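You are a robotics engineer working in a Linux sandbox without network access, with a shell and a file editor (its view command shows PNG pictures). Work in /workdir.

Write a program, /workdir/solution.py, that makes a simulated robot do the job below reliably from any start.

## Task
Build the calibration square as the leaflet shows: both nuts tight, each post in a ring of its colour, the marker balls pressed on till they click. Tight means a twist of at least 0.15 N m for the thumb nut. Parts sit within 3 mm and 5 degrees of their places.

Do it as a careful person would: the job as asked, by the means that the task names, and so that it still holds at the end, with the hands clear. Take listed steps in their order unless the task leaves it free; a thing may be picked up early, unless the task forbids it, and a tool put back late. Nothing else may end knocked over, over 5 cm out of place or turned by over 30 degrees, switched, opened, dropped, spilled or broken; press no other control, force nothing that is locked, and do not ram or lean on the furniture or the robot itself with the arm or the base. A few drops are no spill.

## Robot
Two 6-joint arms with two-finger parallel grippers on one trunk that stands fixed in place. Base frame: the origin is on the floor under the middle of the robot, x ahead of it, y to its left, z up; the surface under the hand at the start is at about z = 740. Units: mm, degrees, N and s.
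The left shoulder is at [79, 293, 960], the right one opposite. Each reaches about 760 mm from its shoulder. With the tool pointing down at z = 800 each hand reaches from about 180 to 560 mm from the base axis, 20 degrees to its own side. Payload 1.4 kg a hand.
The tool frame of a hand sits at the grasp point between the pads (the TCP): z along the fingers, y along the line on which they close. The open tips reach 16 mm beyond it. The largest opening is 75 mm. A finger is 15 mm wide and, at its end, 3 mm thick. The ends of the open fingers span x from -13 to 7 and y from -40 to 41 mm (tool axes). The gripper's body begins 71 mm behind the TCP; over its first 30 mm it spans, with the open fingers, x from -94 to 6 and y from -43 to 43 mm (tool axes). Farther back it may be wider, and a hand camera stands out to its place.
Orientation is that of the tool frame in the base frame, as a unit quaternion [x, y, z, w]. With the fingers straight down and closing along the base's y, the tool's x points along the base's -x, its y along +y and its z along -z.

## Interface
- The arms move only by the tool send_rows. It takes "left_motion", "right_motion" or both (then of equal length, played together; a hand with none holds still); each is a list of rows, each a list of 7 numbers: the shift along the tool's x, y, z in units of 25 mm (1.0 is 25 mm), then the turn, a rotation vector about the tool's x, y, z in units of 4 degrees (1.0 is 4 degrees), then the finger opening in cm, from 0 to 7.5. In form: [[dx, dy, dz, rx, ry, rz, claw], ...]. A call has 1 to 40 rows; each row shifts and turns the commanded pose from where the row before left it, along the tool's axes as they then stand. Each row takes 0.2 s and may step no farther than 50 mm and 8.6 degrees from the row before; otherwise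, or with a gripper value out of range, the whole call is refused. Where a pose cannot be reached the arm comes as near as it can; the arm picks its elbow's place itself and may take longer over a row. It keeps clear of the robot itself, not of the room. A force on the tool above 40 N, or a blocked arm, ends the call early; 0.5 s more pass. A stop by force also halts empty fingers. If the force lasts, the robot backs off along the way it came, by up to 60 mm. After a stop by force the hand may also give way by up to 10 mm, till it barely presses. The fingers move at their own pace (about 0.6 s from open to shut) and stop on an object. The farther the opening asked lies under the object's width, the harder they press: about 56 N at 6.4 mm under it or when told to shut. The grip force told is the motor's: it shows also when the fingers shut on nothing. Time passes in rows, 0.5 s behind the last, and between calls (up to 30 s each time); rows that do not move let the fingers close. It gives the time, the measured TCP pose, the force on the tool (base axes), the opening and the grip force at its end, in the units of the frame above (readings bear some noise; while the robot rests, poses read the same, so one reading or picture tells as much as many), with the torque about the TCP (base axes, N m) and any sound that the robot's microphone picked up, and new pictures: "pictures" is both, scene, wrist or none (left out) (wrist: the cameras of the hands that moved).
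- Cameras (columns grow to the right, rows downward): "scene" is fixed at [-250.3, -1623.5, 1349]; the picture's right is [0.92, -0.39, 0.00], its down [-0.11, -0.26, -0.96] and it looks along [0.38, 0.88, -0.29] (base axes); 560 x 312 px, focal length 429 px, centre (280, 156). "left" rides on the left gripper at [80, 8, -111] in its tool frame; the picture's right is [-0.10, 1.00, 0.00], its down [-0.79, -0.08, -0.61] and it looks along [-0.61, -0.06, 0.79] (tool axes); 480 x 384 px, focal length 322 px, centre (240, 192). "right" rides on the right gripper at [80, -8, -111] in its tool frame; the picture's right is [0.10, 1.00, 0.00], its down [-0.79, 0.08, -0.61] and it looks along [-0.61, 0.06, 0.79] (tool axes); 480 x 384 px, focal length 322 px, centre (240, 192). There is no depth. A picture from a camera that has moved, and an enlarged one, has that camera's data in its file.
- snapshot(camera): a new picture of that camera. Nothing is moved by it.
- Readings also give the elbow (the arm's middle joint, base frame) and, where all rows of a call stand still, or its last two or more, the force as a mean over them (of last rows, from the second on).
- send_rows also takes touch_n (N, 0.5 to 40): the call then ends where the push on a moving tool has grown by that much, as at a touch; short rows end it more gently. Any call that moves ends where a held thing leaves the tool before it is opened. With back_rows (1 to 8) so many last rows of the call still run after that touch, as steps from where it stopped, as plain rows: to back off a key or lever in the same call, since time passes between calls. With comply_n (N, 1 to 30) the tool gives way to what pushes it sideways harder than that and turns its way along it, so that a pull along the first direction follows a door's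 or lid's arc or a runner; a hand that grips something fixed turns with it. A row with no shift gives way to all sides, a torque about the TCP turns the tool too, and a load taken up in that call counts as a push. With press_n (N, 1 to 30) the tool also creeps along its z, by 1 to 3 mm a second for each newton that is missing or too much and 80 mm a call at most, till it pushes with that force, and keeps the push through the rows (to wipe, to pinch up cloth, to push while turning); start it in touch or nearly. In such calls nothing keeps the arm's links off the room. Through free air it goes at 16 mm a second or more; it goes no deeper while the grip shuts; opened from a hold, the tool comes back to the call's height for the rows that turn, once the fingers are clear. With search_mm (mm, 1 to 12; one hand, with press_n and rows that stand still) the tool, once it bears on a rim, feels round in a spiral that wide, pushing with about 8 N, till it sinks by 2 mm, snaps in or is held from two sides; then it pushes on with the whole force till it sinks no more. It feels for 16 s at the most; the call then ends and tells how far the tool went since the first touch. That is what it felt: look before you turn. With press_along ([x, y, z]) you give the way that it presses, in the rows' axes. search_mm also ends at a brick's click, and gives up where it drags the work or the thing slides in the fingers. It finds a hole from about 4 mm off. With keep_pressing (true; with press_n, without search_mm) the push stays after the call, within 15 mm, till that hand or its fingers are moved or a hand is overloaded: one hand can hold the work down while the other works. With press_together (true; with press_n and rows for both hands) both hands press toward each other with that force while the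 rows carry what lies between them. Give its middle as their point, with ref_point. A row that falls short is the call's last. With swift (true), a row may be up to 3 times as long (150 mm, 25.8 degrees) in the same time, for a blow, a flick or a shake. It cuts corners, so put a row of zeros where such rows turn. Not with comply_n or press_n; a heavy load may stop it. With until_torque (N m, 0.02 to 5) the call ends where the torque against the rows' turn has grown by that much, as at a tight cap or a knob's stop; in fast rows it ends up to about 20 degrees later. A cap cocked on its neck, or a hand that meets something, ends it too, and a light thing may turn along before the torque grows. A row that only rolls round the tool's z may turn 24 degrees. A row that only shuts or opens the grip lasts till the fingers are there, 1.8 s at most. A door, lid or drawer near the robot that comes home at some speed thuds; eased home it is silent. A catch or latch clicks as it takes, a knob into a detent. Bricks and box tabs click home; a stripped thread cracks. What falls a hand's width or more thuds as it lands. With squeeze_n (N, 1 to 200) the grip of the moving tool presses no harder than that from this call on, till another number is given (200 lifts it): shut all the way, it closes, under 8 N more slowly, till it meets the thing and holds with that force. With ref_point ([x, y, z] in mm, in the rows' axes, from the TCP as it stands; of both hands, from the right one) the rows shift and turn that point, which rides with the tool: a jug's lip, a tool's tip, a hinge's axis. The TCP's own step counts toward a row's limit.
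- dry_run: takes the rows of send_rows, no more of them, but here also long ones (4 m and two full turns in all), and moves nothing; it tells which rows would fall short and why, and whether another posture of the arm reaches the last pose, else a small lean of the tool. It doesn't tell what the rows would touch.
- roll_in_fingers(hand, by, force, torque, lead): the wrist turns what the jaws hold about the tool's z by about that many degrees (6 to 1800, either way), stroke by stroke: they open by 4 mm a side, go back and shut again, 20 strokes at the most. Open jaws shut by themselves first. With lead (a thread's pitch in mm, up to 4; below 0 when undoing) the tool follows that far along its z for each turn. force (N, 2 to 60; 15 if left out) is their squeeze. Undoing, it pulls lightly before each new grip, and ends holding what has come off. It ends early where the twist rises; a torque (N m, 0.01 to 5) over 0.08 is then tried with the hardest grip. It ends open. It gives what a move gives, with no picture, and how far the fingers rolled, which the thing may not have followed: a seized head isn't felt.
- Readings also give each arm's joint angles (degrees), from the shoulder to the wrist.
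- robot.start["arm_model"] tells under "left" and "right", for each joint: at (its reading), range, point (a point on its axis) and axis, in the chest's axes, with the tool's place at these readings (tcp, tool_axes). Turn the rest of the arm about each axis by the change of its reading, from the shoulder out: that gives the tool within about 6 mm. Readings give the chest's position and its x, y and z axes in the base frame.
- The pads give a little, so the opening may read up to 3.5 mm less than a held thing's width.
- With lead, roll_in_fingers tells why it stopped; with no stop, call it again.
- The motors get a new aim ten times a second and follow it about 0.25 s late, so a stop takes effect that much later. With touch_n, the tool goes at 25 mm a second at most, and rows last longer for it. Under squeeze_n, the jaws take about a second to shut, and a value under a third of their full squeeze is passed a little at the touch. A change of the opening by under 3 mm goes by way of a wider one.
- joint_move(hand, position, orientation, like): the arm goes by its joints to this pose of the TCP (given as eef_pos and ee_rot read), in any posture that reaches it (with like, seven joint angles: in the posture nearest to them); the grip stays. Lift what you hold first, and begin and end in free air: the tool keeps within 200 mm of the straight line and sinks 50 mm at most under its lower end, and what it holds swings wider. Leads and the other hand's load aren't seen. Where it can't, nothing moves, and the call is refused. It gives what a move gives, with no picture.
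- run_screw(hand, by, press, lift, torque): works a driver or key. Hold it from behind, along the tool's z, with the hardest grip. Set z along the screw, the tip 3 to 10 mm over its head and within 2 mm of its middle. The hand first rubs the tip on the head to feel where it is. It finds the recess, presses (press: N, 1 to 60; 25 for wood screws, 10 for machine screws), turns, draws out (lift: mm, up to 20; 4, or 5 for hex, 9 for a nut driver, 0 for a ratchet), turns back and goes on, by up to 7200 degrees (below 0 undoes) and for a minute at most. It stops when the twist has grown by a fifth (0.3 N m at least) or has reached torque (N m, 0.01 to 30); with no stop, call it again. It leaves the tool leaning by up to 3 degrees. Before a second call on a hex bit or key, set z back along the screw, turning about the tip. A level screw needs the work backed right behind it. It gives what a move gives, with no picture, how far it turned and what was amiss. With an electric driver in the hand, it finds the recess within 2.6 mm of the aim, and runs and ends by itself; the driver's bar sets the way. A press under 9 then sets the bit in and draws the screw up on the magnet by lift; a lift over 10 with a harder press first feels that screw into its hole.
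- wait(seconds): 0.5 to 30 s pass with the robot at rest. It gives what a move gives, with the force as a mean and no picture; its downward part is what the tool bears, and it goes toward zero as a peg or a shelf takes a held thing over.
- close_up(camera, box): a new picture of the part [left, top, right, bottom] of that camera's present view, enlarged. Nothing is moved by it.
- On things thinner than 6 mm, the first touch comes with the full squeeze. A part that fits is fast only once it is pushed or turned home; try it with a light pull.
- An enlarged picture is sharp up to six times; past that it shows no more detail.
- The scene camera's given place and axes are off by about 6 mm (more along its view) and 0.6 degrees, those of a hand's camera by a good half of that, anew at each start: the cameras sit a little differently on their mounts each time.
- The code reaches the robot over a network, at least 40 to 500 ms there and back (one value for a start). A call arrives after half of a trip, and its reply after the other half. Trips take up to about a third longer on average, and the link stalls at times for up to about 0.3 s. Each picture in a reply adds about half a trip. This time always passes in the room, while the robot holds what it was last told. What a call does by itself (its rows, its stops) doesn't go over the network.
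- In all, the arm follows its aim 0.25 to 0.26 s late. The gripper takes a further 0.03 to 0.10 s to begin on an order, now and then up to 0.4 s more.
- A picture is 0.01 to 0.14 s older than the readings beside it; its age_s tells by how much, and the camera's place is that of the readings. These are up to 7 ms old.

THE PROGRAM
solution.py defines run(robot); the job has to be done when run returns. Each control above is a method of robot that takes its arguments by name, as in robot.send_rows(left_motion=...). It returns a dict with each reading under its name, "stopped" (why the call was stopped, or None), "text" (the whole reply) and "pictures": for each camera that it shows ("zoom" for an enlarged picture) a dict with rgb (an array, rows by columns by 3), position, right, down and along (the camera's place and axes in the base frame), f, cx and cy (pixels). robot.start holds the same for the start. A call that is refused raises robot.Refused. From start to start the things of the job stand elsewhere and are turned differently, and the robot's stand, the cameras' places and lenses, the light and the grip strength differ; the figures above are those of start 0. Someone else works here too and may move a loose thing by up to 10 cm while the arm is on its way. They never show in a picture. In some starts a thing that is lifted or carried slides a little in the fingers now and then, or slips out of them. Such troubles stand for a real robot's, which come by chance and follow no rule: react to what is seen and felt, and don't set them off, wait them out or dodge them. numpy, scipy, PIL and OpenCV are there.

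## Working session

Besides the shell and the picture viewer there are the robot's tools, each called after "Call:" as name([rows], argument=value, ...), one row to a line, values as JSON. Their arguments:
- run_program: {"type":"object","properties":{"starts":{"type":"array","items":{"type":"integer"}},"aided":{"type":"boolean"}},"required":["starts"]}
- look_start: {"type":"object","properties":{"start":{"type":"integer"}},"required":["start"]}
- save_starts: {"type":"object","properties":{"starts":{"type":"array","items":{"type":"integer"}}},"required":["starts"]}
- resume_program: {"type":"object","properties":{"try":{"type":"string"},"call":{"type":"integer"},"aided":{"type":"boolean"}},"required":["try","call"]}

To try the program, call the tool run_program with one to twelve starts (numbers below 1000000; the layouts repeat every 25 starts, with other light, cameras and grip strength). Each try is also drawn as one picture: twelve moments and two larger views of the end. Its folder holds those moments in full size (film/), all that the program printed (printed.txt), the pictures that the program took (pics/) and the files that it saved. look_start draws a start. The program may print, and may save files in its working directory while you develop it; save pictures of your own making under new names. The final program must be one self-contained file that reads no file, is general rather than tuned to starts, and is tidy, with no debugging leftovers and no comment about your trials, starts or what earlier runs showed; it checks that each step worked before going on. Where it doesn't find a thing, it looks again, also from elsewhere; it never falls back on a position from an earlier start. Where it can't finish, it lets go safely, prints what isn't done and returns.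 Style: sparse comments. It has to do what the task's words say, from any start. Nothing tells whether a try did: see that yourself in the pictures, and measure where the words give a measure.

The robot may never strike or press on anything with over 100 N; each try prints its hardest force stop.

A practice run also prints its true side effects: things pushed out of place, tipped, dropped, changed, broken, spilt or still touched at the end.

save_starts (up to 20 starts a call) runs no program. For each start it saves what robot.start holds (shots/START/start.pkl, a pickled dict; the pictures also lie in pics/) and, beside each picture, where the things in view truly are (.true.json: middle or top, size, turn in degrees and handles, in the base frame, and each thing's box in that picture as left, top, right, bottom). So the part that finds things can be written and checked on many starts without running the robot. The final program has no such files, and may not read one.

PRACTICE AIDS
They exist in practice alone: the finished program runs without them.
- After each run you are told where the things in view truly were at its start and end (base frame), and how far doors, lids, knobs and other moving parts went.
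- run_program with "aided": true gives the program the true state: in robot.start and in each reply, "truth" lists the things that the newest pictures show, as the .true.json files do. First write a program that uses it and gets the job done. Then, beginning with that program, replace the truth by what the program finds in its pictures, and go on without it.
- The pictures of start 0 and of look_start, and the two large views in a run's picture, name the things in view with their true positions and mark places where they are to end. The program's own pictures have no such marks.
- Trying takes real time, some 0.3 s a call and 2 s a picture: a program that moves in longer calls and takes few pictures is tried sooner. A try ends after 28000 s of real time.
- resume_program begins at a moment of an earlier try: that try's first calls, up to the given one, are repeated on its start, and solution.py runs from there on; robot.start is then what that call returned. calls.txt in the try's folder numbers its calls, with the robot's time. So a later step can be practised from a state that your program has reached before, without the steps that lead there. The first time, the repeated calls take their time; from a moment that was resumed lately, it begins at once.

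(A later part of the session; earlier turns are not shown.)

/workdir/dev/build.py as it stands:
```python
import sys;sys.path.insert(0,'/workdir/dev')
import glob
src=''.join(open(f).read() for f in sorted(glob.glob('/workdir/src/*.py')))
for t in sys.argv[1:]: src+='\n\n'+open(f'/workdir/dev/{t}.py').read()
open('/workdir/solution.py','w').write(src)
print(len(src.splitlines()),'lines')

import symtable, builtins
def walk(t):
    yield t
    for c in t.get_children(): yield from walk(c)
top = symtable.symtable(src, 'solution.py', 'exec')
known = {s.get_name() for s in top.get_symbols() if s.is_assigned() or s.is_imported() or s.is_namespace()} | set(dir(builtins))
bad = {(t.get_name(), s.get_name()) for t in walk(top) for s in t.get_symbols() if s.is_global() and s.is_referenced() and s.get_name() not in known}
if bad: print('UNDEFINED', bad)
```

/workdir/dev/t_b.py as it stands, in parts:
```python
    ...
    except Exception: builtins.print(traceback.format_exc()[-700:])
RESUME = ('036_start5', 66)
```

```bash
cd /workdir; cat src/l_handling.py
```

```text
# ---------------------------------------------------------------- handling the parts

class Descent:
    """Lowers the held thing to its goal, watching one point of it."""

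    STEP = 6.5

    def __init__(self, arm, goal, point):
        self.arm, self.goal, self.point, self.tool = arm, goal, point, goal * arm.grip.inverse

    @property
    def miss(self):
        return (self.arm.tool * self.arm.grip)(self.point) - self.goal(self.point)

    def joints(self, miss):
        return self.arm.must_reach(self.tool.shifted(miss), 1)

    def line_up(self, height, allowed):
        for trial in range(7):
            self.arm.approach(self.tool.raised(height), 12)
            if norm(self.miss[:2]) < allowed + 0.08 * trial and self.miss[2] > height - 2.5:
                break
        note("  hover", trial, self.miss - height * UP)
        self.lead = self.arm.aim - self.joints(self.miss * [0.5, 0.5, 1])

    def sink(self):
        """Goes down in short steps, so that the push stays light. Ends where the thing stops."""
        while True:
            height = self.miss[2]
            outward = self.goal.R[:, 0] * (self.arm.held.kind in RINGS and height < 20)
            aims = eased(self.arm.aim, self.joints((height - self.STEP) * UP + 1.4 * outward) + self.lead, 3)
            self.arm.follow(aims + aims[-1:])
            print(" %.1f,%.1f,%.1f" % tuple(self.miss), end="")
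            if not -4 < self.miss[2] < height - 3:
                return

    def push(self, force):
        arm = self.arm
        aim = arm.q + arm.yielding(arm.q, force, arm.grip(self.point)) - arm.sag(arm.q)
        reply = arm.follow(eased(arm.aim, aim, 3) + [aim])
        note(" pushed", force, self.miss, arm.force, extras(reply))
        return reply

    def draw_out(self):
        """Frees the end of an arm that has caught on the corner's block."""
        arm = self.arm
        line = arm.line(arm.tool, 2.5 * self.goal.R[:, 0] - UP)
        aims = arm.track(line - arm.sag(arm.q), 2.0)
        arm.follow(aims + aims[-1:])
        note("drawn", self.miss)
        self.sink()

    def feel_in(self, slack):
        self.sink()
        if self.arm.held.kind in RINGS and 7 < self.miss[2] < 14:
            self.draw_out()
        for _ in range(2):
            height = self.miss[2]
            if height > slack:
                self.push(5 if self.arm.held.kind in RINGS else 8)
                if self.miss[2] < height - 1.5:
                    self.sink()
        note("  sunk", turn_of(self.arm.tool.R @ self.tool.R.T), self.arm.force)
        return self.miss[2] <= slack and (slack > 7 or norm(self.miss[:2]) < 4 and self.miss[2] > -3.8)

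    def click_on(self, slack):
        """A ball that has clicked holds on to its post, and must not be lifted again."""
        arm = self.arm
        arm.clicked = False
        with contextlib.suppress(Stopped):
            self.sink()
            for force in (8, 12, 16):
                if not arm.clicked and -2.5 < self.miss[2] < (PIN + 2 if force < 10 else slack):
                    self.push(force)
        return arm.clicked


class Job(Inspection):
    def come_down(self, arm, tool, rise, allowed):
        for _ in range(4):
            arm.approach(tool, rise)
            miss = tool.inverse * arm.tool
            if np.all(np.abs(miss.p) < allowed):
                break
            note("  again", miss.p)
            arm.lift(rise)

    def pick(self, move):
        arm, thing, hold = move.arm, move.thing, move.hold
        thing.pose = move.start
        tool = thing.pose * hold
        self.travel(arm, arm.must_reach(tool.raised(move.rise)), move.width + LEEWAY)
        look = Look(arm, arm.approach(tool.raised(move.rise - 10), 10, picture=True))
        fit = measure([look], thing.kind, thing.pose, 5, self.screens(thing), 2 if thing.perched else 0.15)
        show(look, [(thing.shape, fit.pose if fit else thing.pose)])
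        if not fit:
            raise Lost(thing)
        self.notice(look, thing)
        note("seen", offset(thing, fit.pose, thing.pose), fit.support, fit.count)
        thing.pose = without_spin(thing, fit.pose, thing.pose)
        settle(thing)
        tool = thing.pose * hold
        self.come_down(arm, tool, move.rise - 10, [2.0, 3.0, 2.0])
        arm.set_opening(0)
        miss = tool.inverse * arm.tool
        if not move.width - 4.5 < arm.width < move.width + 2:
            raise Lost(thing)
        arm.grip = (hold * Pose(miss.p * [1, 0, 1], ry(turn_of(miss.R)[1]))).inverse
        arm.held = thing
        arm.lift(move.rise)
        note("closed", arm.width, miss.p)

    def look_from(self, arm, tool):
        self.travel(arm, arm.must_reach(tool.raised(10)))
        return Look(arm, arm.approach(tool, 10, picture=True))

    def first_free(self, arm, options, default):
        """The cheapest of some poses that the hand can take with its load."""
        cloud = self.bench.cloud(self.besides(arm.held))
        for _, pose in sorted(options, key=lambda option: option[0]):
            if (all(arm.joints_for(p, margin=2) is not None for p in (pose, pose.raised(10))) and min(
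                    clearance(cloud, pose, arm.width), load_clearance(cloud, arm.held.shape, pose * arm.grip)) > 10):
                return pose
        return default

    def vantage(self, arm, tool, thing):
        """The pose next to tool from which the camera sees a thing past the hand's load."""
        toward = (thing.middle - tool.p) * [1, 1, 0]
        poses = [tool.shifted(part * toward + side * tool.R[:, 1] + rise * UP) for part, side, rise in
                 itertools.product((0, 0.3, 0.6, 0.9), (0, -45, 45, -80, 80), (0, 30, 60))]
        return self.first_free(arm, [(norm(pose.p - tool.p) / 400 - min(arm.share_seen(pose, thing), 0.75), pose)
                                     for pose in poses], tool)

    def over_bare_bench(self, arm, tool):
        """The pose next to tool from which the camera sees the hand's load against the bare bench."""
        room, options = self.bench.room_among(self.besides(arm.held)), []
        for distance, way, rise in itertools.product((45, 80, 120), ring_points(8), (15, 50)):
            pose = tool.shifted(distance * way + rise * UP)
            eye = (pose * arm.eye()).p
            rays = (pose * arm.grip)(surface(arm.held.kind)[::5]) - eye
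            behind = eye + rays * ((TABLE - eye[2]) / np.minimum(rays[:, 2:], -1))
            options.append((norm(pose.p - tool.p) / 25 - np.minimum(room[self.bench.cells(behind)], 25).mean(), pose))
        return self.first_free(arm, options, tool)

    def check_grip(self, look):
        """Whether the held thing sits in the fingers as it did."""
        arm, thing, pose = look.arm, look.arm.held, look.tool * look.arm.grip
        fit = Fit([look], HELD[thing.kind], pose, [0.7, 0.7, 0.7, 0.3, 1.0, 0.7], 2.5, frame=look.tool.R)
        note("grip", np.kron(np.eye(2), look.tool.R.T) @ offset(thing, fit.pose, pose), fit.support, fit.count)
        good = fit.support > (0.8 if thing.kind == "ball" else 0.6) and norm(offset(thing, fit.pose, pose)[:3]) < 1.2
        if good:
            arm.grip = look.tool.inverse * without_spin(thing, fit.pose, pose)
        look.screens.append((thing.shape, look.tool * arm.grip))
        return good

    def find_grip(self, look):
        """Measures a held thing that may have slid down or swung between the pads."""
        arm, thing, tool, best = look.arm, look.arm.held, look.tool, (0.4, None)
        for turn, drop in itertools.product((0, 7, -7, 15, -15, 25, -25), (0, 4, 8, 12, 17)):
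            if best[0] < 0.85:
                start = (tool * Pose(10 * UP, ry(turn)) * Pose(-10 * UP) * arm.grip).raised(-drop)
                fit = Fit([look], HELD[thing.kind], start, [0.7, 0.7, 4, 5 if turn else 2, 0.3, 0.7], 4,
                          frame=rz(heading(tool.R[:, 1])))
                best = max(best, (fit.support - 0.1 * (turn != 0) - drop / 300, fit.pose), key=lambda option: option[0])
        show(look, [(HELD[thing.kind], best[1] or tool * arm.grip)])
        if not best[1]:
            raise Trouble(f"cannot see the {thing.kind} in the fingers")
        note("REGRIP", np.kron(np.eye(2), tool.R.T) @ offset(thing, best[1], tool * arm.grip), best[0])
        arm.grip = tool.inverse * without_spin(thing, best[1], tool * arm.grip)

    def sight(self, arm, goal, place):
        """Carries the thing to its goal and looks at both. Gives the goal as it is seen."""
        depth = SEATS[place.kind][0] if place else 0
        base = place and place.carrier and place.base
        for first in (True, False):
            lookout = (goal * arm.grip.inverse).raised(depth + (28 if "post" in arm.held.kind else 16))
            aside = base and arm.share_seen(lookout, base.thing) < 0.3
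            if aside:
                lookout = self.vantage(arm, lookout.raised(8), base.thing)
            look = self.look_from(arm, lookout)
            if self.check_grip(look) or not first:
                break
            self.find_grip(self.look_from(arm, self.over_bare_bench(arm, lookout)))
        if base:
            goal = self.see_target(look, place) * Pose(R=rz(round((place.target.inverse * goal).yaw)))
        self.notice(look, arm.held)
        del look.screens[-1]
        show(look, [(HELD[arm.held.kind], look.tool * arm.grip)] + ([(SEATED[place.carrier.kind], place.carrier.pose)] if base else []))
        if aside:
            self.travel(arm, arm.must_reach((goal * arm.grip.inverse).raised(depth + 20)))
        return goal

    def put(self, arm, goal, place):
        """Brings the held thing down on its goal, trying a little beside it if it does not go in."""
        depth, key, slack = SEATS[place.kind] if place else (0, ORIGIN, 8)
        for trial in range(9):
            goal = self.sight(arm, goal, place)
            beside = rz(137 * trial)[:, 0] * np.clip(0.3 * (trial - 1), 0, 1.2)
            descent = Descent(arm, goal.shifted(beside), key if depth else arm.grip.inverse.p)
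            descent.line_up(depth + 3.5, 0.5 if depth else 2.5)
            if not place and arm.held.shape.spin == 0:
                arm.approach(descent.tool.raised(0.5), 12)
                return descent
            if descent.click_on(slack) if place and place.kind == "ball" else descent.feel_in(slack):
                return descent
            arm.lift(depth + 20 - descent.miss[2])
        raise Trouble(f"the {arm.held.kind} does not go in")

    def let_go(self, descent, place, rise):
        arm, thing = descent.arm, descent.arm.held
        arm.relax()
        pose = descent.goal.shifted(descent.miss * [1, 1, 0])
        arm.set_opening(arm.width + LEEWAY - 2)
        thing.pose, arm.held = pose, None
        if place:
            place.thing = thing
        look = Look(arm, arm.lift(rise - 5, picture=True))
        if place and place.kind not in FLAT:
            thing.doubtful = not self.sits([look], place)
        else:
            fit = Fit([look], thing.shape, pose, [3, 3, 2, 1, 1, 3], 4, self.screens(thing))
            note("left at", offset(thing, fit.pose, pose), fit.support, fit.count, extras(arm.reply))
            thing.pose = without_spin(thing, fit.pose, pose)
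            thing.doubtful = fit.support < 0.5 or place and norm(offset(thing, fit.pose, pose)) > 4.5
            settle(thing)
        show(look, [(SEATED[thing.kind], thing.pose)])
        self.notice(look, thing)

    def transfer(self, move, place):
        """Takes a thing to its goal. A pose of the hand at which that fails is less likely to be chosen again."""
        arm = move.arm
        note('MOVE', move.thing.kind, arm.side, 'place' if place else 'aside', move.start.p, move.goal.p, move.cost, 180 - (move.start * move.hold).lean)
        try:
            if not arm.held:  # dev
                self.pick(move)  # dev
            # final: self.pick(move)
            checkpoint(self, move, place)
            self.let_go(self.put(arm, move.goal, place), place, move.rise)
        except Trouble:
            arm.failed_at.append((move.goal if arm.held else move.start) * move.hold)
            raise

    # ------------------------------------------------------------ squaring and tightening

    def screwing(self, place, push, arms):
        cloud = self.bench.cloud(self.besides(place.thing))
        best = max((Screwing(arm, place, cloud, push) for arm in arms), key=lambda option: len(option.yaws))
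        if len(best.yaws) < 12:
            raise Trouble("no room to turn the nut")
        return best

    def square_up(self, place):
        """Takes the play out of an arm by pinching it where it should lie."""
        for _ in range(4):
            if not self.sits(list(self.views_of(place.pose((45, 0, DECK)), 2, 190)), place):
                raise Lost(place.thing)
            if abs(wrap(place.pose.yaw - place.target.yaw)) < 0.6:
                return
            cloud, options = self.bench.cloud(self.things), []
            for arm, x, flip, tilt in itertools.product(self.arms, range(110, int(LENGTH[place.kind]) - 10, 20),
                                                        (0, 180), (-30, -15, 0, 15, 30)):
                hold = Pose((x, 0, 13), rz(flip) @ ry(tilt) @ DOWN) * Pose((0, 0, -9))
                cost, _ = stance(arm, [place.target], hold, 32 + LEEWAY, 30, cloud, TABLE)
                options.append((cost + abs(tilt) / 100 - x / 150, arm, place.target * hold))
            cost, arm, tool = min(options, key=lambda option: option[0])
            if cost == np.inf:
                return
            self.travel(arm, arm.must_reach(tool.raised(30)), 32 + LEEWAY)
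            self.come_down(arm, tool, 14, [3, 0.6, 3])
            arm.set_opening(0)
            note("pinched", (tool.inverse * arm.tool).p, arm.width)
            arm.set_opening(32 + LEEWAY)
            arm.lift(30)

    def turn_nut(self, place):
        high = nut_height(place) > NEARLY_DOWN + 0.5
        if not high:
            self.square_up(place.carrier)
        screwing = self.screwing(place, 10 if high else 22, self.arms)
        arm, yaw = screwing.arm, screwing.yaws[-1]
        self.travel(arm, arm.must_reach(screwing.tool(yaw).raised(35)), 40)
        look = Look(arm, arm.approach(screwing.tool(yaw).raised(22), 10, picture=True))
        fit = Fit([look], place.thing.shape, place.pose, [3, 3, 0.5, 0.2, 0.2, 1], 4)
        note("nut", fit.pose.p - place.pose.p, fit.support)
        if fit.support < 0.5:
            raise Lost(place.thing)
        place.thing.pose = Pose(fit.pose.p)
        self.come_down(arm, screwing.tool(yaw), 20, [1.5, 1.0, 1.5])
        screwing.run_down() if high else screwing.tighten()
        place.tight = not high
        arm.lift(35)

    # ------------------------------------------------------------ setting things right

    def set_down(self, arm):
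        """Puts the held thing on a free spot, as it sits in the fingers."""
        thing, cloud = arm.held, self.bench.cloud(self.besides(arm.held))
        thing.pose = arm.tool * arm.grip
        level = swing(thing.pose.R @ thing.rest.R[2], UP) @ thing.pose.R
        options = [(c + 2 * reach_cost(arm, p), pose.shifted(p)) for pose, spots, cost in self.free_spots(
            thing, [rz(yaw) @ level for yaw in range(0, 360, 30)]) for c, p in zip(cost, spots)]
        for _, pose in sorted(options, key=lambda option: option[0]):
            tool = pose * arm.grip.inverse
            if stance(arm, [pose], arm.grip.inverse, arm.width + LEEWAY, 40, cloud, TABLE - 20)[0] < 1:
                pose = pose.raised(max(0, TABLE + 1 - tool(hand_shape(round(arm.width)).corners)[:, 2].min()))
                self.travel(arm, arm.must_reach((pose * arm.grip.inverse).raised(25)))
                descent = Descent(arm, pose, arm.grip.inverse.p)
                descent.line_up(12, 3)
                descent.sink()
                return self.let_go(descent, None, 40)
        raise Trouble(f"no room to put the {thing.kind} down")

    def withdraw(self, arm):
        """Frees the hand after a step that went wrong."""
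        arm.resume()
        if arm.held:
            arm.held.pose = arm.tool * arm.grip
            if arm.width < 6:
                arm.held.doubtful, arm.held = True, None
        if arm.tool.p[2] < TABLE + 130:
            if not arm.held and arm.opening == 0 and arm.width > 3:
                arm.set_opening(arm.width + LEEWAY)
            if arm.joints_for(arm.tool.raised(30)) is not None:
                arm.lift(30)
        if arm.held:
            self.set_down(arm)

    def advance(self):
        """Does the next thing. False once nothing is left to do."""
        if self.bench is None:
            self.survey()
        for thing in self.things:
            if thing.doubtful:
                places = [place for place in self.places if place.thing is thing]
                self.inspect(places) if places else self.find_again(thing)
                return True
        for kind, count in KIT.items():
            if sum(thing.kind == kind for thing in self.things) < count:
                self.things.append(self.seek(kind))
                return True
        if self.site is None:
            self.choose_site()
        checkpoint(self)
        for step in self.steps:
            loose_nuts = [place for place in step if place.kind == "nut" and not place.tight]
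            if not all(place.thing for place in step):
                self.transfer(*self.next_move(step))
            elif loose_nuts:
                self.turn_nut(max(loose_nuts, key=nut_height))
            else:
                continue
            return True
        self.inspect(self.places)
        return not all(place.thing for place in self.places)

    def undone(self):
        return [f"{place.kind} {'not tight' if place.thing else 'not in place'}" for place in self.places
                if not place.thing or place.kind == "nut" and not place.tight]

    def build(self):
        """Works until the square is built, or until nothing has come of many steps. True if it is built."""
        fewest, idle, troubled = np.inf, 0, False
        while idle < 24:
            left = len(self.undone()) + sum(not place.thing for place in self.places)
            fewest, idle = min(fewest, left), 0 if left < fewest else idle + 1
            try:
                for arm in self.arms * troubled:
                    self.withdraw(arm)
                troubled = False
                if not self.advance():
                    return True
            except (Trouble, ValueError, self.robot.Refused) as trouble:
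                note("TROUBLE:", trouble, '' if isinstance(trouble, Trouble) else traceback.format_exc()[-700:])
                idle, troubled = idle + 2, True
                if isinstance(trouble, Lost):
                    trouble.thing.doubtful = True
        return False

    def finish(self):
        """Puts down what is still held and takes both hands out of the way."""
        for arm in self.arms:
            for step in (self.withdraw, self.park):
                with contextlib.suppress(Trouble, self.robot.Refused):
                    step(arm)
```

```bash
cd /workdir; cp -r src bak/src_1710; sed -i "s/RESUME = ('036_start5', 66)/RESUME = ('036_start5', 67)/" dev/t_b.py; python dev/build.py rec note hooks t_b; ls runs/036_start5 | head -40; cat dev/hooks.py dev/t_a.py dev/note.py
```

```text
2352 lines
calls.txt
ck200.pkl
ck205.pkl
ck252.pkl
ck258.pkl
ck268.pkl
ck274.pkl
ck28.pkl
ck287.pkl
ck33.pkl
ck348.pkl
ck408.pkl
ck41.pkl
ck46.pkl
ck484.pkl
ck556.pkl
ck562.pkl
ck574.pkl
ck580.pkl
ck593.pkl
ck598.pkl
ck61.pkl
ck610.pkl
ck615.pkl
ck628.pkl
ck633.pkl
ck644.pkl
ck651.pkl
ck662.pkl
ck667.pkl
ck67.pkl
ck677.pkl
ck682.pkl
ck694.pkl
ck699.pkl
ck710.pkl
ck715.pkl
ck724.pkl
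ck729.pkl
ck743.pkl
import traceback, json
SHOWN = [0]
def extras(reply):
    return {k: v for k, v in reply.items() if not k.startswith(('left', 'right', 'chest', 'time')) and k not in ('text', 'pictures', 'stopped', 'truth')}
def show(view, items, scale=2):
    im = np.clip(view.image[..., ::-1] * [135, 148, 152], 0, 255).astype(np.uint8)
    im = cv2.resize(im, None, fx=scale, fy=scale, interpolation=cv2.INTER_CUBIC)
    for shape, pose in items:
        i, P, px, n, s = view.find_edges(shape, pose, 1.0)
        for a, b, c in zip(view.project(pose(P)), px, s):
            a = tuple(np.round(((a + .5) * scale - .5) * 16).astype(int)); b = tuple(np.round(((b + .5) * scale - .5) * 16).astype(int))
            cv2.circle(im, a, 14, (255, 255, 0) if c > .2 else (0, 0, 255), -1, cv2.LINE_AA, 4)
            if c > .2: cv2.line(im, a, b, (255, 0, 255), 1, cv2.LINE_AA, 4)
    SHOWN[0] += 1; cv2.imwrite('v%03d.jpg' % SHOWN[0], cv2.rotate(im, cv2.ROTATE_180)); print('[v%d]' % SHOWN[0], end='')
    pickle.dump((view.arm.side, np.round(view.image * view.arm.white).astype(np.uint8), view.arm.white, view.f, view.centre, pz(view.camera), pz(view.tool), view.width,
                 [([k for k in SHAPES if shape in (SHAPES[k], SEATED[k], HELD[k])][:1], pz(pose)) for shape, pose in items]), open('v%03d.pkl' % SHOWN[0], 'wb'))
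def pz(P): return None if P is None else (P.p, P.R)
def zp(z): return None if z is None else Pose(*z)
def state(job, move=None, place=None):
    T = job.things
    return dict(arms=[{**{k: v for k, v in a.__dict__.items() if k not in ('robot', 'reply', 'held', 'failed_at') and not isinstance(v, Pose)},
                       'poses': {k: pz(v) for k, v in a.__dict__.items() if isinstance(v, Pose)}, 'held': T.index(a.held) if a.held else None} for a in job.arms],
                things=[(t.kind, pz(t.pose)) for t in T], bench=job.bench.__dict__, site=pz(job.places[0].offset),
                places=[{**{k: v for k, v in p.__dict__.items() if isinstance(v, (bool, int, float))}, 'thing': T.index(p.thing) if p.thing else None} for p in job.places],
                move=move and (job.arms.index(move.arm), T.index(move.thing), pz(move.start), pz(move.goal), pz(move.hold), move.width, move.rise),
                place=job.places.index(place) if place else None)
def checkpoint(job, move=None, place=None):
    n = len(job.robot.log) - 1 + job.robot.base; pickle.dump(state(job, move, place), open('ck%d.pkl' % n, 'wb')); print('[ck%d %.0fs]' % (n, job.robot.log[-1][2]['time_s']), end='')
def restore(robot, path):
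    S = pickle.load(open(path, 'rb')); job = Job.__new__(Job); job.robot = robot; job.steps = leaflet(); job.places = [p for s in job.steps for p in s]
    job.things = T = [Thing(k, zp(z)) for k, z in S['things']]; job.bench = Bench.__new__(Bench); job.bench.__dict__ = S['bench']; job.site = job.places[0].offset = zp(S['site']); job.arms = []
    if len(S['places']) < len(job.places): job.places = [p for p in job.places if p.kind != 'nut']; del job.steps[2]
    for p, d in zip(job.places, S['places']): p.__dict__.update(d); p.thing = None if d['thing'] is None else T[d['thing']]
    for d in S['arms']:
        a = Arm.__new__(Arm); a.clicked = False; a.__dict__.update(d); a.failed_at = []; a.__dict__.update({k: zp(z) for k, z in d['poses'].items()}); a.held = None if d['held'] is None else T[d['held']]; a.robot = robot; a.reply = robot.start; a.lens = d.get('lens') or {**pickle.load(open('/workdir/shots/0/start.pkl', 'rb'))['pictures'][a.side]}; job.arms.append(a)
    m = S['move']
    return job, m and Move(0, job.arms[m[0]], T[m[1]], zp(m[2]), zp(m[3]), zp(m[4]), m[5], m[6]), None if S['place'] is None else job.places[S['place']]
def begin(robot, resume=None):
    robot = Recorder(robot); robot.base = 0
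    if resume and robot.start['time_s'] > 5:
        robot.base = resume[1]
        return restore(robot, '/workdir/runs/%s/ck%d.pkl' % (resume[0], resume[-1]))
    return Job(robot), None, None

LAGS = []
_follow = Arm.follow
def _logged(self, path, *a, **k):
    before = self.aim, self.q
    try: return _follow(self, path, *a, **k)
    finally: LAGS.append((self.side, before, np.array(path), self.q, self.held and self.held.kind, self.force, self.moment, __import__('sys')._getframe(1).f_code.co_name))
Arm.follow = _logged
_save = Recorder.save
Recorder.save = lambda self: (_save(self), pickle.dump(LAGS, open('lags.pkl', 'wb')))

def run(robot):
    job, move, place = begin(robot, RESUME)
    try:
        if move:
            advance = job.advance
            def once():
                job.advance = advance; job.transfer(move, place); return True
            job.advance = once
        done = job.build()
        checkpoint(job)
        note('RESULT', done, job.undone())
        job.finish()
    except Exception: print(traceback.format_exc()); builtins.print(traceback.format_exc()[-500:])
    finally: job.robot.save(); summary()
RESUME = None
import builtins
LINES = []
def print(*a, end='\n', flush=False):
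    LINES.append(' '.join(map(str, a)) + end)
    with open('log.txt', 'a') as f: f.write(LINES[-1])
def note(*a):
    print('', *[str(np.round(x, 2 if np.ndim(x) == 0 else 1).tolist()).replace(', ', ' ') if isinstance(x, (float, np.ndarray)) else x for x in a if not (isinstance(x, dict) and not x)], flush=True)
def summary():
    import re
    text = ''.join(LINES)
    out = ['moves %d aside %d descents %d' % (text.count('MOVE'), text.count(' aside '), text.count('hover'))]
    out += [l.strip()[:110] for l in re.findall(r'(?:REGRIP|TROUBLE|take off|RESULT|HEARD (?!snap)).*', text)]
    builtins.print(' | '.join(out)[-1100:])
```

Call:
resume_program(try="036_start5", call=67)

```text
start 5: the program ran to its end; ended at 236 s after 11 calls; force stops 0; side effects: square short is still touched; picture: runs/037_start5/film.png
truly, at the start (base frame, mm): corner piece middle [314.0, -174.0, 756.0], turned -93.0 degrees; long arm middle [561.0, -32.0, 750.0], turned 89.0 degrees; short arm middle [582.0, 191.0, 750.0], turned -176.0 degrees; spirit level middle [383.0, 25.0, 749.0], turned 34.0 degrees; spirit level middle [497.0, 109.0, 749.0], turned 77.0 degrees; tall gold post middle [550.0, -413.0, 786.0], turned -77.0 degrees; short red post middle [566.0, -543.0, 759.0], turned 169.0 degrees; medium blue post middle [516.0, -467.0, 775.0], turned -77.0 degrees; short red post middle [340.0, -550.0, 759.0], turned -157.0 degrees; medium blue post middle [539.0, -370.0, 775.0], turned -77.0 degrees; tall gold post middle [560.0, -457.0, 786.0], turned -77.0 degrees; thumb nut middle [407.0, 146.0, 747.0], turned -41.0 degrees; thumb nut middle [354.0, -31.0, 747.0], turned 120.0 degrees; marker ball middle [705.0, -360.0, 754.0], turned -13.0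 degrees; marker ball middle [456.0, -472.0, 762.0], turned 180.0 degrees; marker ball middle [452.0, -131.0, 754.0], turned 120.0 degrees
truly, at the end (base frame, mm): corner piece middle [335.0, -135.0, 756.0], turned -61.0 degrees; long arm middle [368.0, -250.0, 750.0], turned -60.0 degrees; short arm middle [395.0, -67.0, 774.0], turned 30.0 degrees; spirit level middle [383.0, 25.0, 749.0], turned 34.0 degrees; tall gold post middle [550.0, -413.0, 786.0], turned -77.0 degrees; short red post middle [566.0, -543.0, 759.0], turned 169.0 degrees; medium blue post middle [516.0, -467.0, 775.0], turned -77.0 degrees; short red post middle [340.0, -550.0, 759.0], turned -157.0 degrees; medium blue post middle [539.0, -370.0, 775.0], turned -77.0 degrees; tall gold post middle [560.0, -457.0, 786.0], turned -77.0 degrees; thumb nut middle [407.0, 146.0, 747.0], turned -41.0 degrees; thumb nut middle [354.0, -31.0, 747.0], turned 120.0 degrees; marker ball middle [705.0, -360.0, 754.0], turned -13.0 degrees; marker ball middle [456.0, -472.0, 762.0], turned 180.0 degrees; marker ball middle [452.0, -131.0, 754.0], turned 120.0 degrees; marker ball middle [654.0, -383.0, 754.0], turned 125.0 degrees
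py", line 2340, in run
    peek(job, d, place, 'hover')
    ~~~~^^^^^^^^^^^^^^^^^^^^^^^^
  File "solution.py", line 2329, in peek
    show(look, [(arm.held.shape, held.pose), (SHAPES['corner piece'], c)], 3)
    ~~~~^^^^^^^^^^^^^^^^^^^^^^^^^^^^^^^^^^^^^^^^^^^^^^^^^^^^^^^^^^^^^^^^^^^^^
  File "solution.py", line 2275, in show
    i, P, px, n, s = view.find_edges(shape, pose, 1.0)
                     ~~~~~~~~~~~~~~~^^^^^^^^^^^^^^^^^^
  File "solution.py", line 391, in find_edges
    points, tangents, out, inner, outer, keep = shape.edges(pose.local(self.camera.p))
                                                            ^^^^^^^^^^
AttributeError: 'NoneType' object has no attribute 'local'
```

```bash
cd /workdir; cat src/j_job.py; cat src/f_arm.py
```

```text
# ---------------------------------------------------------------- the job

SURVEY = {
    "left": [(0, 2, 118, 66, -10, 40), (14, 28, 86, 60, 24, 68), (-4, 26, 88, 50, -32, 86),
             (-40, 40, 64, 60, -2, 60), (-40, 50, 52, 80, -18, 14), (-6, 18, 102, 38, 8, -24),
             (-28, 48, 68, 78, 38, -32), (-52, 38, 68, 78, -4, -94), (-20, 30, 88, 42, 20, -94),
             (6, 12, 122, 32, 38, -82), (10, 22, 88, 60, 24, -94), (30, 40, 78, 80, 24, -58)],
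    "right": [(-22, 40, 64, 82, -16, 66), (-14, 16, 118, 42, -40, 70), (-4, 16, 102, 38, -8, 78),
              (40, 46, 56, 72, 12, 92), (16, 36, 86, 74, -28, 36), (34, 40, 64, 58, 10, -6),
              (36, -2, 112, 54, 10, -26), (16, 26, 92, 44, -4, -74), (-8, 26, 90, 44, 28, -98),
              (-18, 0, 132, 22, 30, -106), (-24, 10, 106, 54, 14, -92), (-26, 26, 88, 72, -16, -100)]}
FLAT = ("corner piece", *RINGS)

# How deep a part goes in after its first touch, the point of it that goes in first, and how high that may stay.
SEATS = {"corner piece": (0, ORIGIN, 8), **{kind: (STUD_TOP - 10, (STUD, 0, 10), 3) for kind in RINGS},
         "nut": (STUD_TOP - THREAD, ORIGIN, 2.5), "level": (POCKET_DEPTH, ORIGIN, 3), "ball": (PIN, ORIGIN, 4.5),
         **{colour + " post": (SOCKET, ORIGIN, 3) for colour in POST_TOP}}


class Place:
    """Where a part belongs, on the place of the part that carries it."""

    def __init__(self, kind, carrier, at=(0, 0, 0), yaw=0):
        self.kind, self.carrier, self.offset = kind, carrier, Pose(at, rz(yaw))
        self.thing, self.tight = None, False

    @property
    def target(self):
        return self.carrier.pose * self.offset if self.carrier else self.offset

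    @property
    def pose(self):
        return self.thing.pose if self.thing else self.target

    @property
    def base(self):
        """The flat part that this one is on."""
        return self.carrier if self.carrier.kind in FLAT else self.carrier.base

    def carries(self, other):
        return other is self or other.carrier is not None and self.carries(other.carrier)


def leaflet():
    corner = Place("corner piece", None)
    arms = [Place("long arm", corner), Place("short arm", corner, yaw=90)]
    posts = [Place(colour + " post", arm, (x, 0, DECK - SOCKET)) for arm in arms for x, colour in RINGS[arm.kind]]
    posts.append(Place("gold post", corner, (0, 0, DECK - SOCKET)))
    return [[corner], arms, [Place("nut", arm, (STUD, 0, THREAD)) for arm in arms],
            [Place("level", arm, (POCKET[arm.kind], 0, DECK - POCKET_DEPTH)) for arm in arms], posts,
            [Place("ball", post, (0, 0, POST_TOP[post.kind.split()[0]])) for post in posts]]


def settle(thing):
    """Sets a resting thing's pose flat on what it rests on."""
    if thing.perched:
        return
    floor = min((TABLE, TABLE + HOLDER, thing.floor + 3), key=lambda z: abs(z - thing.floor))
    floor = thing.floor if floor == thing.floor + 3 else floor
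    thing.pose = thing.pose.turned(swing(thing.pose.R @ thing.rest.R[2], UP), thing.middle).raised(floor - thing.floor)


class Workplace:
    """What is known of the bench and the parts, and the choice of the next move."""

    def __init__(self, robot):
        self.robot, self.arms = robot, [Arm(robot, "left"), Arm(robot, "right")]
        self.steps = leaflet()
        self.places = [place for step in self.steps for place in step]
        self.things, self.bench, self.site = [], None, None

    @property
    def loose(self):
        return [thing for thing in self.things if all(place.thing is not thing for place in self.places)]

    def besides(self, *things):
        return [thing for thing in self.things if thing not in things]

    def screens(self, thing, *ignored):
        return [(other.shape, other.pose) for other in self.besides(thing, *ignored)
                if norm(other.middle - thing.middle) < 200]

    # ------------------------------------------------------------ looking about

    def parking(self, arm):
        return np.array([35.0 * arm.sign, 2, 95, 80, 0, 0])

    def park(self, arm):
        if np.abs(arm.aim - self.parking(arm)).max() > 3:
            self.go(arm, self.parking(arm))

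    def travel(self, arm, q, opening=None, picture=False):
        self.park(self.arms[arm is self.arms[0]])
        return self.go(arm, q, opening, picture)

    def go(self, arm, q, opening=None, picture=False):
        widest = max(arm.opening, opening or 0) if not arm.held else arm.width
        stops = route(arm, q, self.bench.cloud(self.besides(arm.held)), widest) if self.bench else [q]
        return arm.glide(stops, opening, picture=picture)

    def survey(self):
        looks = []
        for arm in self.arms:
            arm.glide([self.parking(arm)], 0, 170)
        for arm in self.arms:
            for q in SURVEY[arm.side]:
                looks.append(Look(arm, arm.glide([np.array(q, float)], 0, 170, True)))
            arm.glide([self.parking(arm)], 0, 170)
        balance(looks)
        self.things = find_things(self.arms, looks)
        for thing in self.things:
            thing.sightings = []
            settle(thing)
        self.bench = Bench(looks, self.things)
        note("found", len(self.things))

    def views_of(self, point, count, distance=270.0):
        """Pictures of a point from different sides."""
        cloud, options, taken = self.bench.cloud(self.things), [], []
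        for arm, yaw, tilt in itertools.product(self.arms * (count > 0), range(0, 360, 20), (-15, 0, 15, 30)):
            eye = Pose(R=rz(yaw) @ DOWN @ ry(tilt)) * arm.eye()
            ray = eye.R @ unit([0, -0.2, 1])
            tool = Pose(point - distance * ray, eye.R) * arm.eye().inverse
            q = arm.joints_for(tool, margin=3)
            if q is not None and not arm.held and ray[2] < -0.6 and clearance(cloud, tool, 0) > 18:
                options.append((strain(q) + ray[2], arm, q, ray))
        for _ in range(count if options else 0):
            _, arm, q, ray = min(options, key=lambda o: o[0] + norm(o[2] - o[1].aim) / 300 + sum(
                2 * ramp(-angle_between(o[3], other), -50, 0) for other in taken))
            taken.append(ray)
            yield Look(arm, self.travel(arm, q, 0, picture=True))

    def seek(self, kind, near=None, ignored=()):
        """Finds a loose thing that is not on the list: around a point first, then all over the bench."""
        spots = [np.array([x, y, TABLE]) for y in range(-520, 500, 165) for x in (290, 520)]
        if near is not None:
            spots.sort(key=lambda spot: norm(spot - near))
        looks = []
        for point, count in [(near, 4)] * (near is not None) + [(spot, 2) for spot in spots]:
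            for look in self.views_of(np.r_[point[:2], TABLE + 10], count):
                look.decks = [thing for thing in self.besides(*ignored) if thing.kind in FLAT and kind not in FLAT]
                looks.append(look)
                found = [new for new in recount(looks[-4:], [], kinds=[kind]) if len(new.sightings) > 1
                         and not any(overlap(known, new) for known in self.besides(*ignored))]
                if found:
                    thing = min(found, key=lambda new: norm(new.middle - point))
                    thing.sightings = []
                    settle(thing)
                    note("found", kind, thing.pose.p, thing.pose.yaw, thing.pose.lean, len(looks))
                    return thing
        raise Trouble(f"cannot find a {kind}")

    def find_again(self, thing):
        try:
            self.things.append(self.seek(thing.kind, thing.middle, [thing]))
        finally:
            self.things.remove(thing)

    def notice(self, look, *ignored):
        """Doubts the loose things that should show in a picture and do not."""
        for thing in self.loose:
            ray = look.camera.p - thing.middle
            if thing not in ignored and norm(ray) < 380 and ray[2] > 0.5 * norm(ray):
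                points, screens = thing.pose(surface(thing.kind)[::3]), self.screens(thing, look.arm.held)
                if look.sees(points, screens, 3).mean() > (0.6 if thing.kind in RINGS else 0.95):
                    fit = Fit([look], thing.shape, thing.pose, [4, 4, 1, 0.3, 0.3, 3], 5, screens)
                    thing.doubtful = fit.support < 0.35
                    if thing.doubtful: note("doubt", thing.kind, thing.pose.p); show(look, [(thing.shape, thing.pose)])

    # ------------------------------------------------------------ planning

    def direct(self, thing, start, goal, floor=TABLE, allowed=lambda hold: True):
        """The best single grasp that takes a thing from start to goal, or None."""
        others, best = self.besides(thing), None
        here = self.bench.cloud(others + [Thing(thing.kind, start)])
        if Thing(thing.kind, start).floor > TABLE + 4:
            here = here[(here[:, 2] != TABLE + 18) | (norm(here[:, :2] - start.p[:2]) > 35)]
        there = self.bench.cloud(others + [Thing(thing.kind, goal)])
        there = there[there[:, 2] > floor + 1]
        ends = [(pose, cloud[norm(cloud - pose(thing.shape.middle)) < 320], z) for pose, cloud, z in
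                ((goal, there, floor), (start, here, Thing(thing.kind, start).floor))]
        options = sorted(holds(thing.kind, start, goal, (ends[1][2], floor)), key=lambda option: option[2])
        for (hold, width, cost), arm in itertools.product(options, self.arms):
            if not allowed(hold) or reach_cost(arm, np.array([(start * hold).p, (goal * hold).p])).max() > 5:
                continue
            poses = []
            rise = max(SEATS[thing.kind][0] + 28, 36, *[
                pose(thing.shape.corners)[:, 2].max() - (pose * hold)(TIP_ENDS)[:, 2].min() + 20 for pose in (start, goal)])
            for pose, cloud, z in ends:
                if cost < (best.cost if best else np.inf):
                    more, pose = stance(arm, variants(thing.kind, pose), hold, width + LEEWAY, rise, cloud, z)
                    cost += more
                    poses.append(pose)
            if cost < (best.cost if best else np.inf):
                best = Move(cost, arm, thing, poses[1], poses[0], hold, width, rise)
        return best

    def into(self, thing, start, place):
        def allowed(hold):
            if start.lean > 20:
                return place.kind != "ball"
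            return (glance(hold) < 68 and hold.lean > (150 if place.kind == "nut" else 143)
                    and (place.kind not in RINGS or 85 < hold.p[0] < 190))
        return self.direct(thing, start, place.target, TABLE if place.kind in FLAT else TABLE + DECK, allowed)

    def free_spots(self, thing, turns):
        """For each turn of the thing, its pose about the origin, the spots where it fits and their costs."""
        ghosts = [Thing(place.kind, place.pose) for place in self.places if place.kind in FLAT]
        room = self.bench.room_among(self.besides(thing) + ghosts)
        spots = GROUND[::4, ::4].reshape(-1, 3)[room[::4, ::4].ravel() > 22]
        for R in turns:
            pose = Pose(-(R @ thing.shape.middle) * [1, 1, 0] - (thing.shape.corners @ R[2]).min() * UP, R)
            free = room[self.bench.cells(spots[:, None] + pose(surface(thing.kind)[::5]))].min(1)
            cost = ramp(-free, -50, -15) + ramp(-spots[:, 0], -290, -200) + norm(spots - thing.middle) / 2000
            yield pose, spots[free > 14], cost[free > 14]

    def aside(self, thing, places):
        """A move to a free spot from which the thing can go on to one of the places."""
        kind, shape, options = thing.kind, thing.shape, []
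        turns = [rz(yaw) @ rest.R for rest in RESTS[kind] if rest.lean < 10 or thing.pose.lean > 10
                 for yaw in (range(0, 360, 30) if shape.spin > 30 or rest.lean > 10 else [0])]
        for pose, spots, cost in self.free_spots(thing, turns):
            cost += carry_cost(self.arms, thing.middle, spots) + np.min(
                [carry_cost(self.arms, spots, place.target(shape.middle)) for place in places], 0)
            cost += 3 * ((pose.lean > 10) != (kind in ("blue post", "gold post")))
            options += [(c, pose.shifted(p)) for c, p in zip(cost, spots)]
        classes, fallback = ([], []), None
        for _, pose in sorted(options, key=lambda option: option[0]):
            tried = classes[int(pose.lean > 10)]
            if len(tried) > 40 or any(norm(pose(shape.middle) - other(shape.middle)) < 50
                                      and norm(pose.minus(other)[3:]) < 20 for other in tried):
                continue
            tried.append(pose)
            move = self.direct(thing, thing.pose, pose)
            if move and (self.direct(thing, pose, Pose.flat(*pose.p[:2])) if kind == "ball" and pose.lean > 10
                         else any(self.into(thing, pose, place) for place in places)):
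                return move
            fallback = fallback or move
        if fallback is None:
            raise Trouble(f"cannot get hold of the {kind}")
        return fallback

    def blockers(self, place, thing):
        def gap(other):
            points = place.target.local(other.pose(surface(other.kind)))
            return min(solid.distance(points).min() for solid in SHAPES[place.kind].solids)
        return [other for other in self.loose if other is not thing and gap(other) < 14]

    def choose_site(self):
        """Where on the bench to build: within reach, with little to clear away."""
        corner = next(thing for thing in self.things if thing.kind == "corner piece")
        root = self.places[0]
        root.offset = Pose()
        outline = np.vstack([place.pose(surface(place.kind)[::9]) for place in self.places[:3]])
        owners = np.array([place.kind for place in self.places[:3] for _ in surface(place.kind)[::9]])
        features = {place: place.pose(SHAPES[place.kind].middle) for place in self.places}
        sites = [corner.pose] + [Pose.flat(x, y, yaw) for x in range(230, 560, 20) for y in range(-300, 301, 20)
                                 for yaw in range(0, 360, 15)]
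        R, p = np.array([site.R for site in sites]), np.array([site.p for site in sites])

        def spread(points):
            return np.einsum("sij,nj->sni", R, np.atleast_2d(points)) + p[:, None]
        cells = self.bench.cells(spread(outline))
        room, crossed = self.bench.room[cells].min(1), []
        cost = 1.5 * (np.arange(len(sites)) > 0) + 50 * (room < 8) + ramp(-room, -40, -10)
        for thing in self.things:
            if thing is not corner:
                gap = (ndimage.distance_transform_edt(~self.bench.covered([thing], 0)) * CELL)[cells]
                if thing.kind in RINGS:
                    cost += 1.5 * (gap[:, owners == "corner piece"].min(1) < 22)
                    crossed.append(gap[:, owners != thing.kind].min(1) < 22)
                else:
                    cost += 1.3 * (gap.min(1) < 22) + 0.2 * (gap.min(1) < 40)
        cost += 1.5 * np.all(crossed, 0)
        for place, point in features.items():
            points = spread(point)[:, 0]
            sources = [thing.middle for thing in self.things if thing.kind == place.kind]
            if sources:
                cost += np.mean([carry_cost(self.arms, source, points) for source in sources], 0)
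            if place.kind == "nut":
                cost += 9 * ramp(np.min([norm(points[:, :2] - arm.base[:2]) for arm in self.arms], 0), 440, 500)
            cost += (2.5 if place.kind == "nut" else 0.4) * ramp(-points[:, 0], -305, -225)
        best, tried = (np.inf, None), []
        for i in np.argsort(cost):
            if cost[i] > best[0] or len(tried) > 14:
                break
            if any(norm(sites[i].p - site.p) < 45 and abs(wrap(sites[i].yaw - site.yaw)) < 20 for site in tried):
                continue
            tried.append(sites[i])
            root.offset, total, kept = sites[i], cost[i], self.things
            for place in self.places[0 if i else 1:3]:
                for thing in [thing for thing in kept if thing.kind == place.kind]:
                    self.things = [thing]
                    move = self.into(thing, thing.pose, place)
                    total += min(move.cost, 2.5) if move else 2.5
            self.things = kept
            best = min(best, (total, i))
        root.offset = self.site = sites[best[1]]
        note("site", root.offset.p, root.offset.yaw, best)
        if best[1] == 0:
            root.thing = corner

    def next_move(self, step):
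        """The next move toward a step, and the place it fills (None if it only puts a thing aside)."""
        places = [place for place in step if not place.thing]
        things = [thing for thing in self.loose if any(place.kind == thing.kind for place in places)]
        things.sort(key=lambda thing: min(norm(thing.middle - arm.base) for arm in self.arms), reverse=True)
        for thing in things:
            moves = [(self.into(thing, thing.pose, place), place) for place in places
                     if place.kind == thing.kind and not self.blockers(place, thing)]
            moves = [(move, place) for move, place in moves if move]
            if moves:
                return min(moves, key=lambda option: option[0].cost)
        blocking = [other for thing in things for place in places if place.kind == thing.kind
                    for other in self.blockers(place, thing)]
        thing = min(blocking, key=lambda other: other.kind in FLAT) if blocking else things[-1]
        return self.aside(thing, [p for p in self.places if p.kind == thing.kind and not p.thing]), None


# ---------------------------------------------------------------- one arm

def finger_solids(side, width):
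    def section(z, back, front, thick, thin):
        return [(x, side * (width / 2 + y), z) for x, y in ((back, 0), (front, 0), (front, thick), (back, thin))]
    kink = section(-8, -26, 6.5, 7, 5)
    return [Solid(section(16, -4.5, 6, 2.7, 2.7) + kink, None),
            Solid(kink + section(-45, -66, 7, 22.5, 12) + section(-72, -94, 7, 25, 20), None)]


@functools.lru_cache(maxsize=None)
def hand_shape(width):
    return Shape(finger_solids(1, width) + finger_solids(-1, width) + [box(-94, 7, 50, -98, -65, None)])


WRIST_SHAPE = Shape([Cylinder(34, -250, -95, None, (-44, 0)), box(-20, 104, 22, -138, -102, None)])


def eased(a, b, count):
    t = np.arange(1, count + 1) / count
    return list(a + (b - a) * (0.4 * t + 0.6 * t * t * (3 - 2 * t))[:, None])


class Arm:
    """Moves in the joints' readings; errors tell how the true arm differs from them."""

    # joint offsets, sag, shift and tilt of the base, shift and turn of the camera, play of the turret
    USUAL = np.r_[0, 0.3, 0.4, 0, 0, 0, 0, 0.5, 0, 1.15, 0.85, -0.1, 0, 0, 0, 0, -0.9, 0, np.zeros(6), -0.11]
    SPREAD = np.r_[0.3, 0.5, 0.6, 3, 2, 3.5, 0.01, 0.3, 0.3, 0.4, 0.4, 0.15, 12, 6, 4, 0.2, 0.3, 0.01,
                   4, 4, 5, 0.3, 0.3, 0.3, 0.04]
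    FRICTION = np.array([0.2, 0.6, 0.38, 0.27, 0.4, 0.3])
    STIFFNESS = np.array([80, 80, 80, 10, 10, 10.0])

    def __init__(self, robot, side):
        self.robot, self.side, self.sign = robot, side, 1 if side == "left" else -1
        self.base = np.array([60.0, 300 * self.sign, 960])
        self.errors = self.USUAL.copy()
        self.held, self.grip, self.clicked, self.failed_at = None, None, False, []
        self.bias, self.trials = np.zeros(6), 0
        self.read(robot.start)
        self.turret, self.slack = self.q[0], 0.0
        self.aim, self.command, self.opening = self.q, forward(self.base, self.q)[0], self.width
        picture = robot.start["pictures"][side]
        axes = np.array([picture["right"], picture["down"], picture["along"]]).T
        self.mount = self.command.inverse * Pose(picture["position"], Rotation.from_matrix(axes).as_matrix())
        self.white, self.lens = table_colour(picture["rgb"]), {**picture, "rgb": np.zeros_like(picture["rgb"])}

    def read(self, reply):
        def reading(name):
            return np.array(reply[f"{self.side}_{name}"], float)
        j = reading("joint angles")
        q = np.array([-self.sign * j[0], j[1], j[3], j[4], self.sign * (90 - j[5]), -self.sign * j[6]])
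        told = Pose(reading("eef_pos"), Rotation.from_quat(reading("ee_rot")).as_matrix())
        weights = np.repeat([10, 20], 3)
        q += np.linalg.lstsq(np.vstack([jacobian(self.base, q) * weights[:, None], 30 * np.eye(6)]),
                             np.r_[told.minus(forward(self.base, q)[0]) * weights, np.zeros(6)], rcond=None)[0]
        self.q, self.width, self.reply = q, float(reading("width")), reply
        self.force, self.moment = reading("ft_force"), reading("moment")
        self.clicked |= any(sound in str(reply.get("heard")) for sound in ("snap", "click"))
        if reply.get("heard"): note("HEARD", reply["heard"])

    def bend(self, q, slack, errors):
        return errors[:6] + errors[6:12] * gravity_levers(q) + np.eye(6)[0] * errors[24] * slack

    def stand(self, errors):
        return Pose(self.base + errors[12:15], rotation(errors[15:18]))

    def tool_at(self, q, slack=0.0, errors=None):
        errors = self.errors if errors is None else errors
        return self.stand(errors) * forward(ORIGIN, q + self.bend(q, slack, errors))[0]

    def eye(self, errors=None):
        return self.mount.nudged((self.errors if errors is None else errors)[18:24])

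    @property
    def tool(self):
        return self.tool_at(self.q, self.slack)

    def share_seen(self, tool, thing):
        """How much of a thing's edges the camera would see from a pose of the tool."""
        screens = [(hand_shape(round(self.width)), tool)] + ([(self.held.shape, tool * self.grip)] if self.held else [])
        view = View(self.lens, tool * self.eye(), 1, screens)
        points, *_, keep = thing.shape.edges(thing.pose.local(view.camera.p))
        return view.sees(thing.pose(points[keep])).mean()

    def joints_for(self, tool, slack=0.0, margin=0.0):
        q = inverse(ORIGIN, self.stand(self.errors).inverse * tool, margin >= 0)
        if q is None:
            return None
        q = q - self.bend(q, slack, self.errors)
        return q if np.all((q > LOWEST + margin) & (q < HIGHEST - margin)) else None

    def must_reach(self, tool, slack=0.0):
        q = self.joints_for(tool, slack, -2)
        if q is None:
            raise Trouble("out of reach")
        return q

    def split(self, a, b):
        step = forward(ORIGIN, a)[0].minus(forward(ORIGIN, b)[0])
        if norm(step[:3]) < 48 and norm(step[3:]) < 8.4:
            return [b]
        return self.split(a, (a + b) / 2) + self.split((a + b) / 2, b)

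    def follow(self, path, opening=None, picture=False, **options):
        """Sends the joints' aims, one row each."""
        self.opening = self.opening if opening is None else opening
        path = [q for a, b in zip([self.aim, *path], path) for q in self.split(a, b)]
        for first in range(0, len(path), 40):
            rows, command = [], self.command
            for q in path[first:first + 40]:
                step = command.inverse * forward(self.base, q)[0]
                shift, turn = step.p.round(1), turn_of(step.R).round(2)
                command = command * Pose(shift, rotation(turn))
                moved = np.clip(self.turret, q[0] - 0.35, q[0] + 0.35) - self.turret
                self.turret, self.slack = self.turret + moved, np.clip(self.slack + moved / 0.12, -1, 1)
                rows.append([*(shift / 25).tolist(), *(turn / 4).tolist(), float(np.clip(self.opening / 10, 0, 7.5))])
            shown = "wrist" if picture and first + 40 >= len(path) else "none"
            reply = self.robot.send_rows(**{self.side + "_motion": rows}, pictures=shown, **options)
            self.command, self.aim = command, q
            self.read(reply)
            if reply["stopped"] or any("reach" in key for key in reply):
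                self.resume()
                raise Stopped(reply["stopped"] or "out of reach")
        return reply

    def resume(self):
        """Sets the aim to where the arm stands."""
        self.aim, self.command = self.q, forward(self.base, self.q)[0]
        self.read(self.robot.joint_move(hand=self.side, position=self.command.p.tolist(),
                                        orientation=Rotation.from_matrix(self.command.R).as_quat().tolist(),
                                        like=list(self.reply[self.side + "_joint angles"])))

    def rows_between(self, a, b, speed=150.0):
        step = forward(ORIGIN, a)[0].minus(forward(ORIGIN, b)[0])
        turn = max(np.abs(b - a).max(), norm(step[3:]), 0.75 * np.abs((b - a) @ TURNS).sum())
        sweep = max(norm(step[:3]), 6.5 * abs(b[0] - a[0]))
        return eased(a, b, int(max(sweep / speed * 5, turn / 6)) + 1)

    def through(self, stops, speed=150.0):
        stops = [self.aim, *stops]
        return [q for a, b in zip(stops, stops[1:]) for q in self.rows_between(a, b, speed)]

    def set_opening(self, opening, **options):
        return self.follow([self.aim] * 2, opening, **options)

    def yielding(self, q, downward, point=ORIGIN):
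        """How far the joints give way to a downward force on a point of the tool."""
        levers = np.degrees(jacobian(self.base, q, forward(self.base, q)[0](point))[2])
        return -np.degrees(levers * downward / 1000 / self.STIFFNESS)

    def sag(self, q):
        weight, centre = WEIGHT.get(self.held and self.held.kind, (0, None))
        return self.yielding(q, weight, self.grip(centre)) if weight else 0.0

    def line(self, start, by, pace=8.0):
        """The joints along a straight shift, in rows of about pace mm."""
        return np.array([self.must_reach(start.shifted(shift), 1)
                         for shift in [ORIGIN] + eased(ORIGIN, by, int(norm(by) / pace) + 3)])

    def glide(self, stops, opening=None, speed=150.0, picture=False):
        self.bias, self.trials = np.zeros(6), 0
        path = self.through([q - self.sag(q) for q in stops], speed)
        return self.follow(path + path[-1:] * picture, opening, picture)

    def approach(self, tool, rise, opening=None, picture=False):
        """Comes down on a pose with each joint moving one known way, and learns from what is left over."""
        line = self.line(tool.raised(rise), -rise * UP)
        travel = line[-1] - line[0]
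        way = np.where(np.abs(travel) > 0.3, np.sign(travel), 1)
        aims = line + way * self.FRICTION + self.bias - self.sag(line[-1])
        start = aims[0] - way * (2 * self.FRICTION + np.maximum(0.8 - np.abs(travel), 0))
        reply = self.follow(self.through([start]) + [start, aims[0], *aims, aims[-1]], opening, picture)
        self.trials += 1
        self.bias = self.bias + np.clip(line[-1] - self.q, -2, 2) / min(self.trials, 2.5)
        return reply

    def relax(self):
        return self.follow(self.through([self.q]) + [self.q])

    def lift(self, height, picture=False):
        line = self.line(self.tool, height * UP, 10.0)
        travel = line[-1] - line[0]
        aims = line + np.sign(travel) * (np.abs(travel) > 0.3) * self.FRICTION - self.sag(line[-1])
        return self.follow(self.through([aims[0]]) + [*aims[1:], aims[-1]], picture=picture)

    def track(self, line, downward=0.0, creep=0.05):
        """Aims for a curved path, each joint's led by its friction."""
        line = np.array(line)
        way = np.clip(np.gradient(line, axis=0) / creep, -1, 1)
        return list(line + way * self.FRICTION + [self.yielding(q, downward) for q in line])
```

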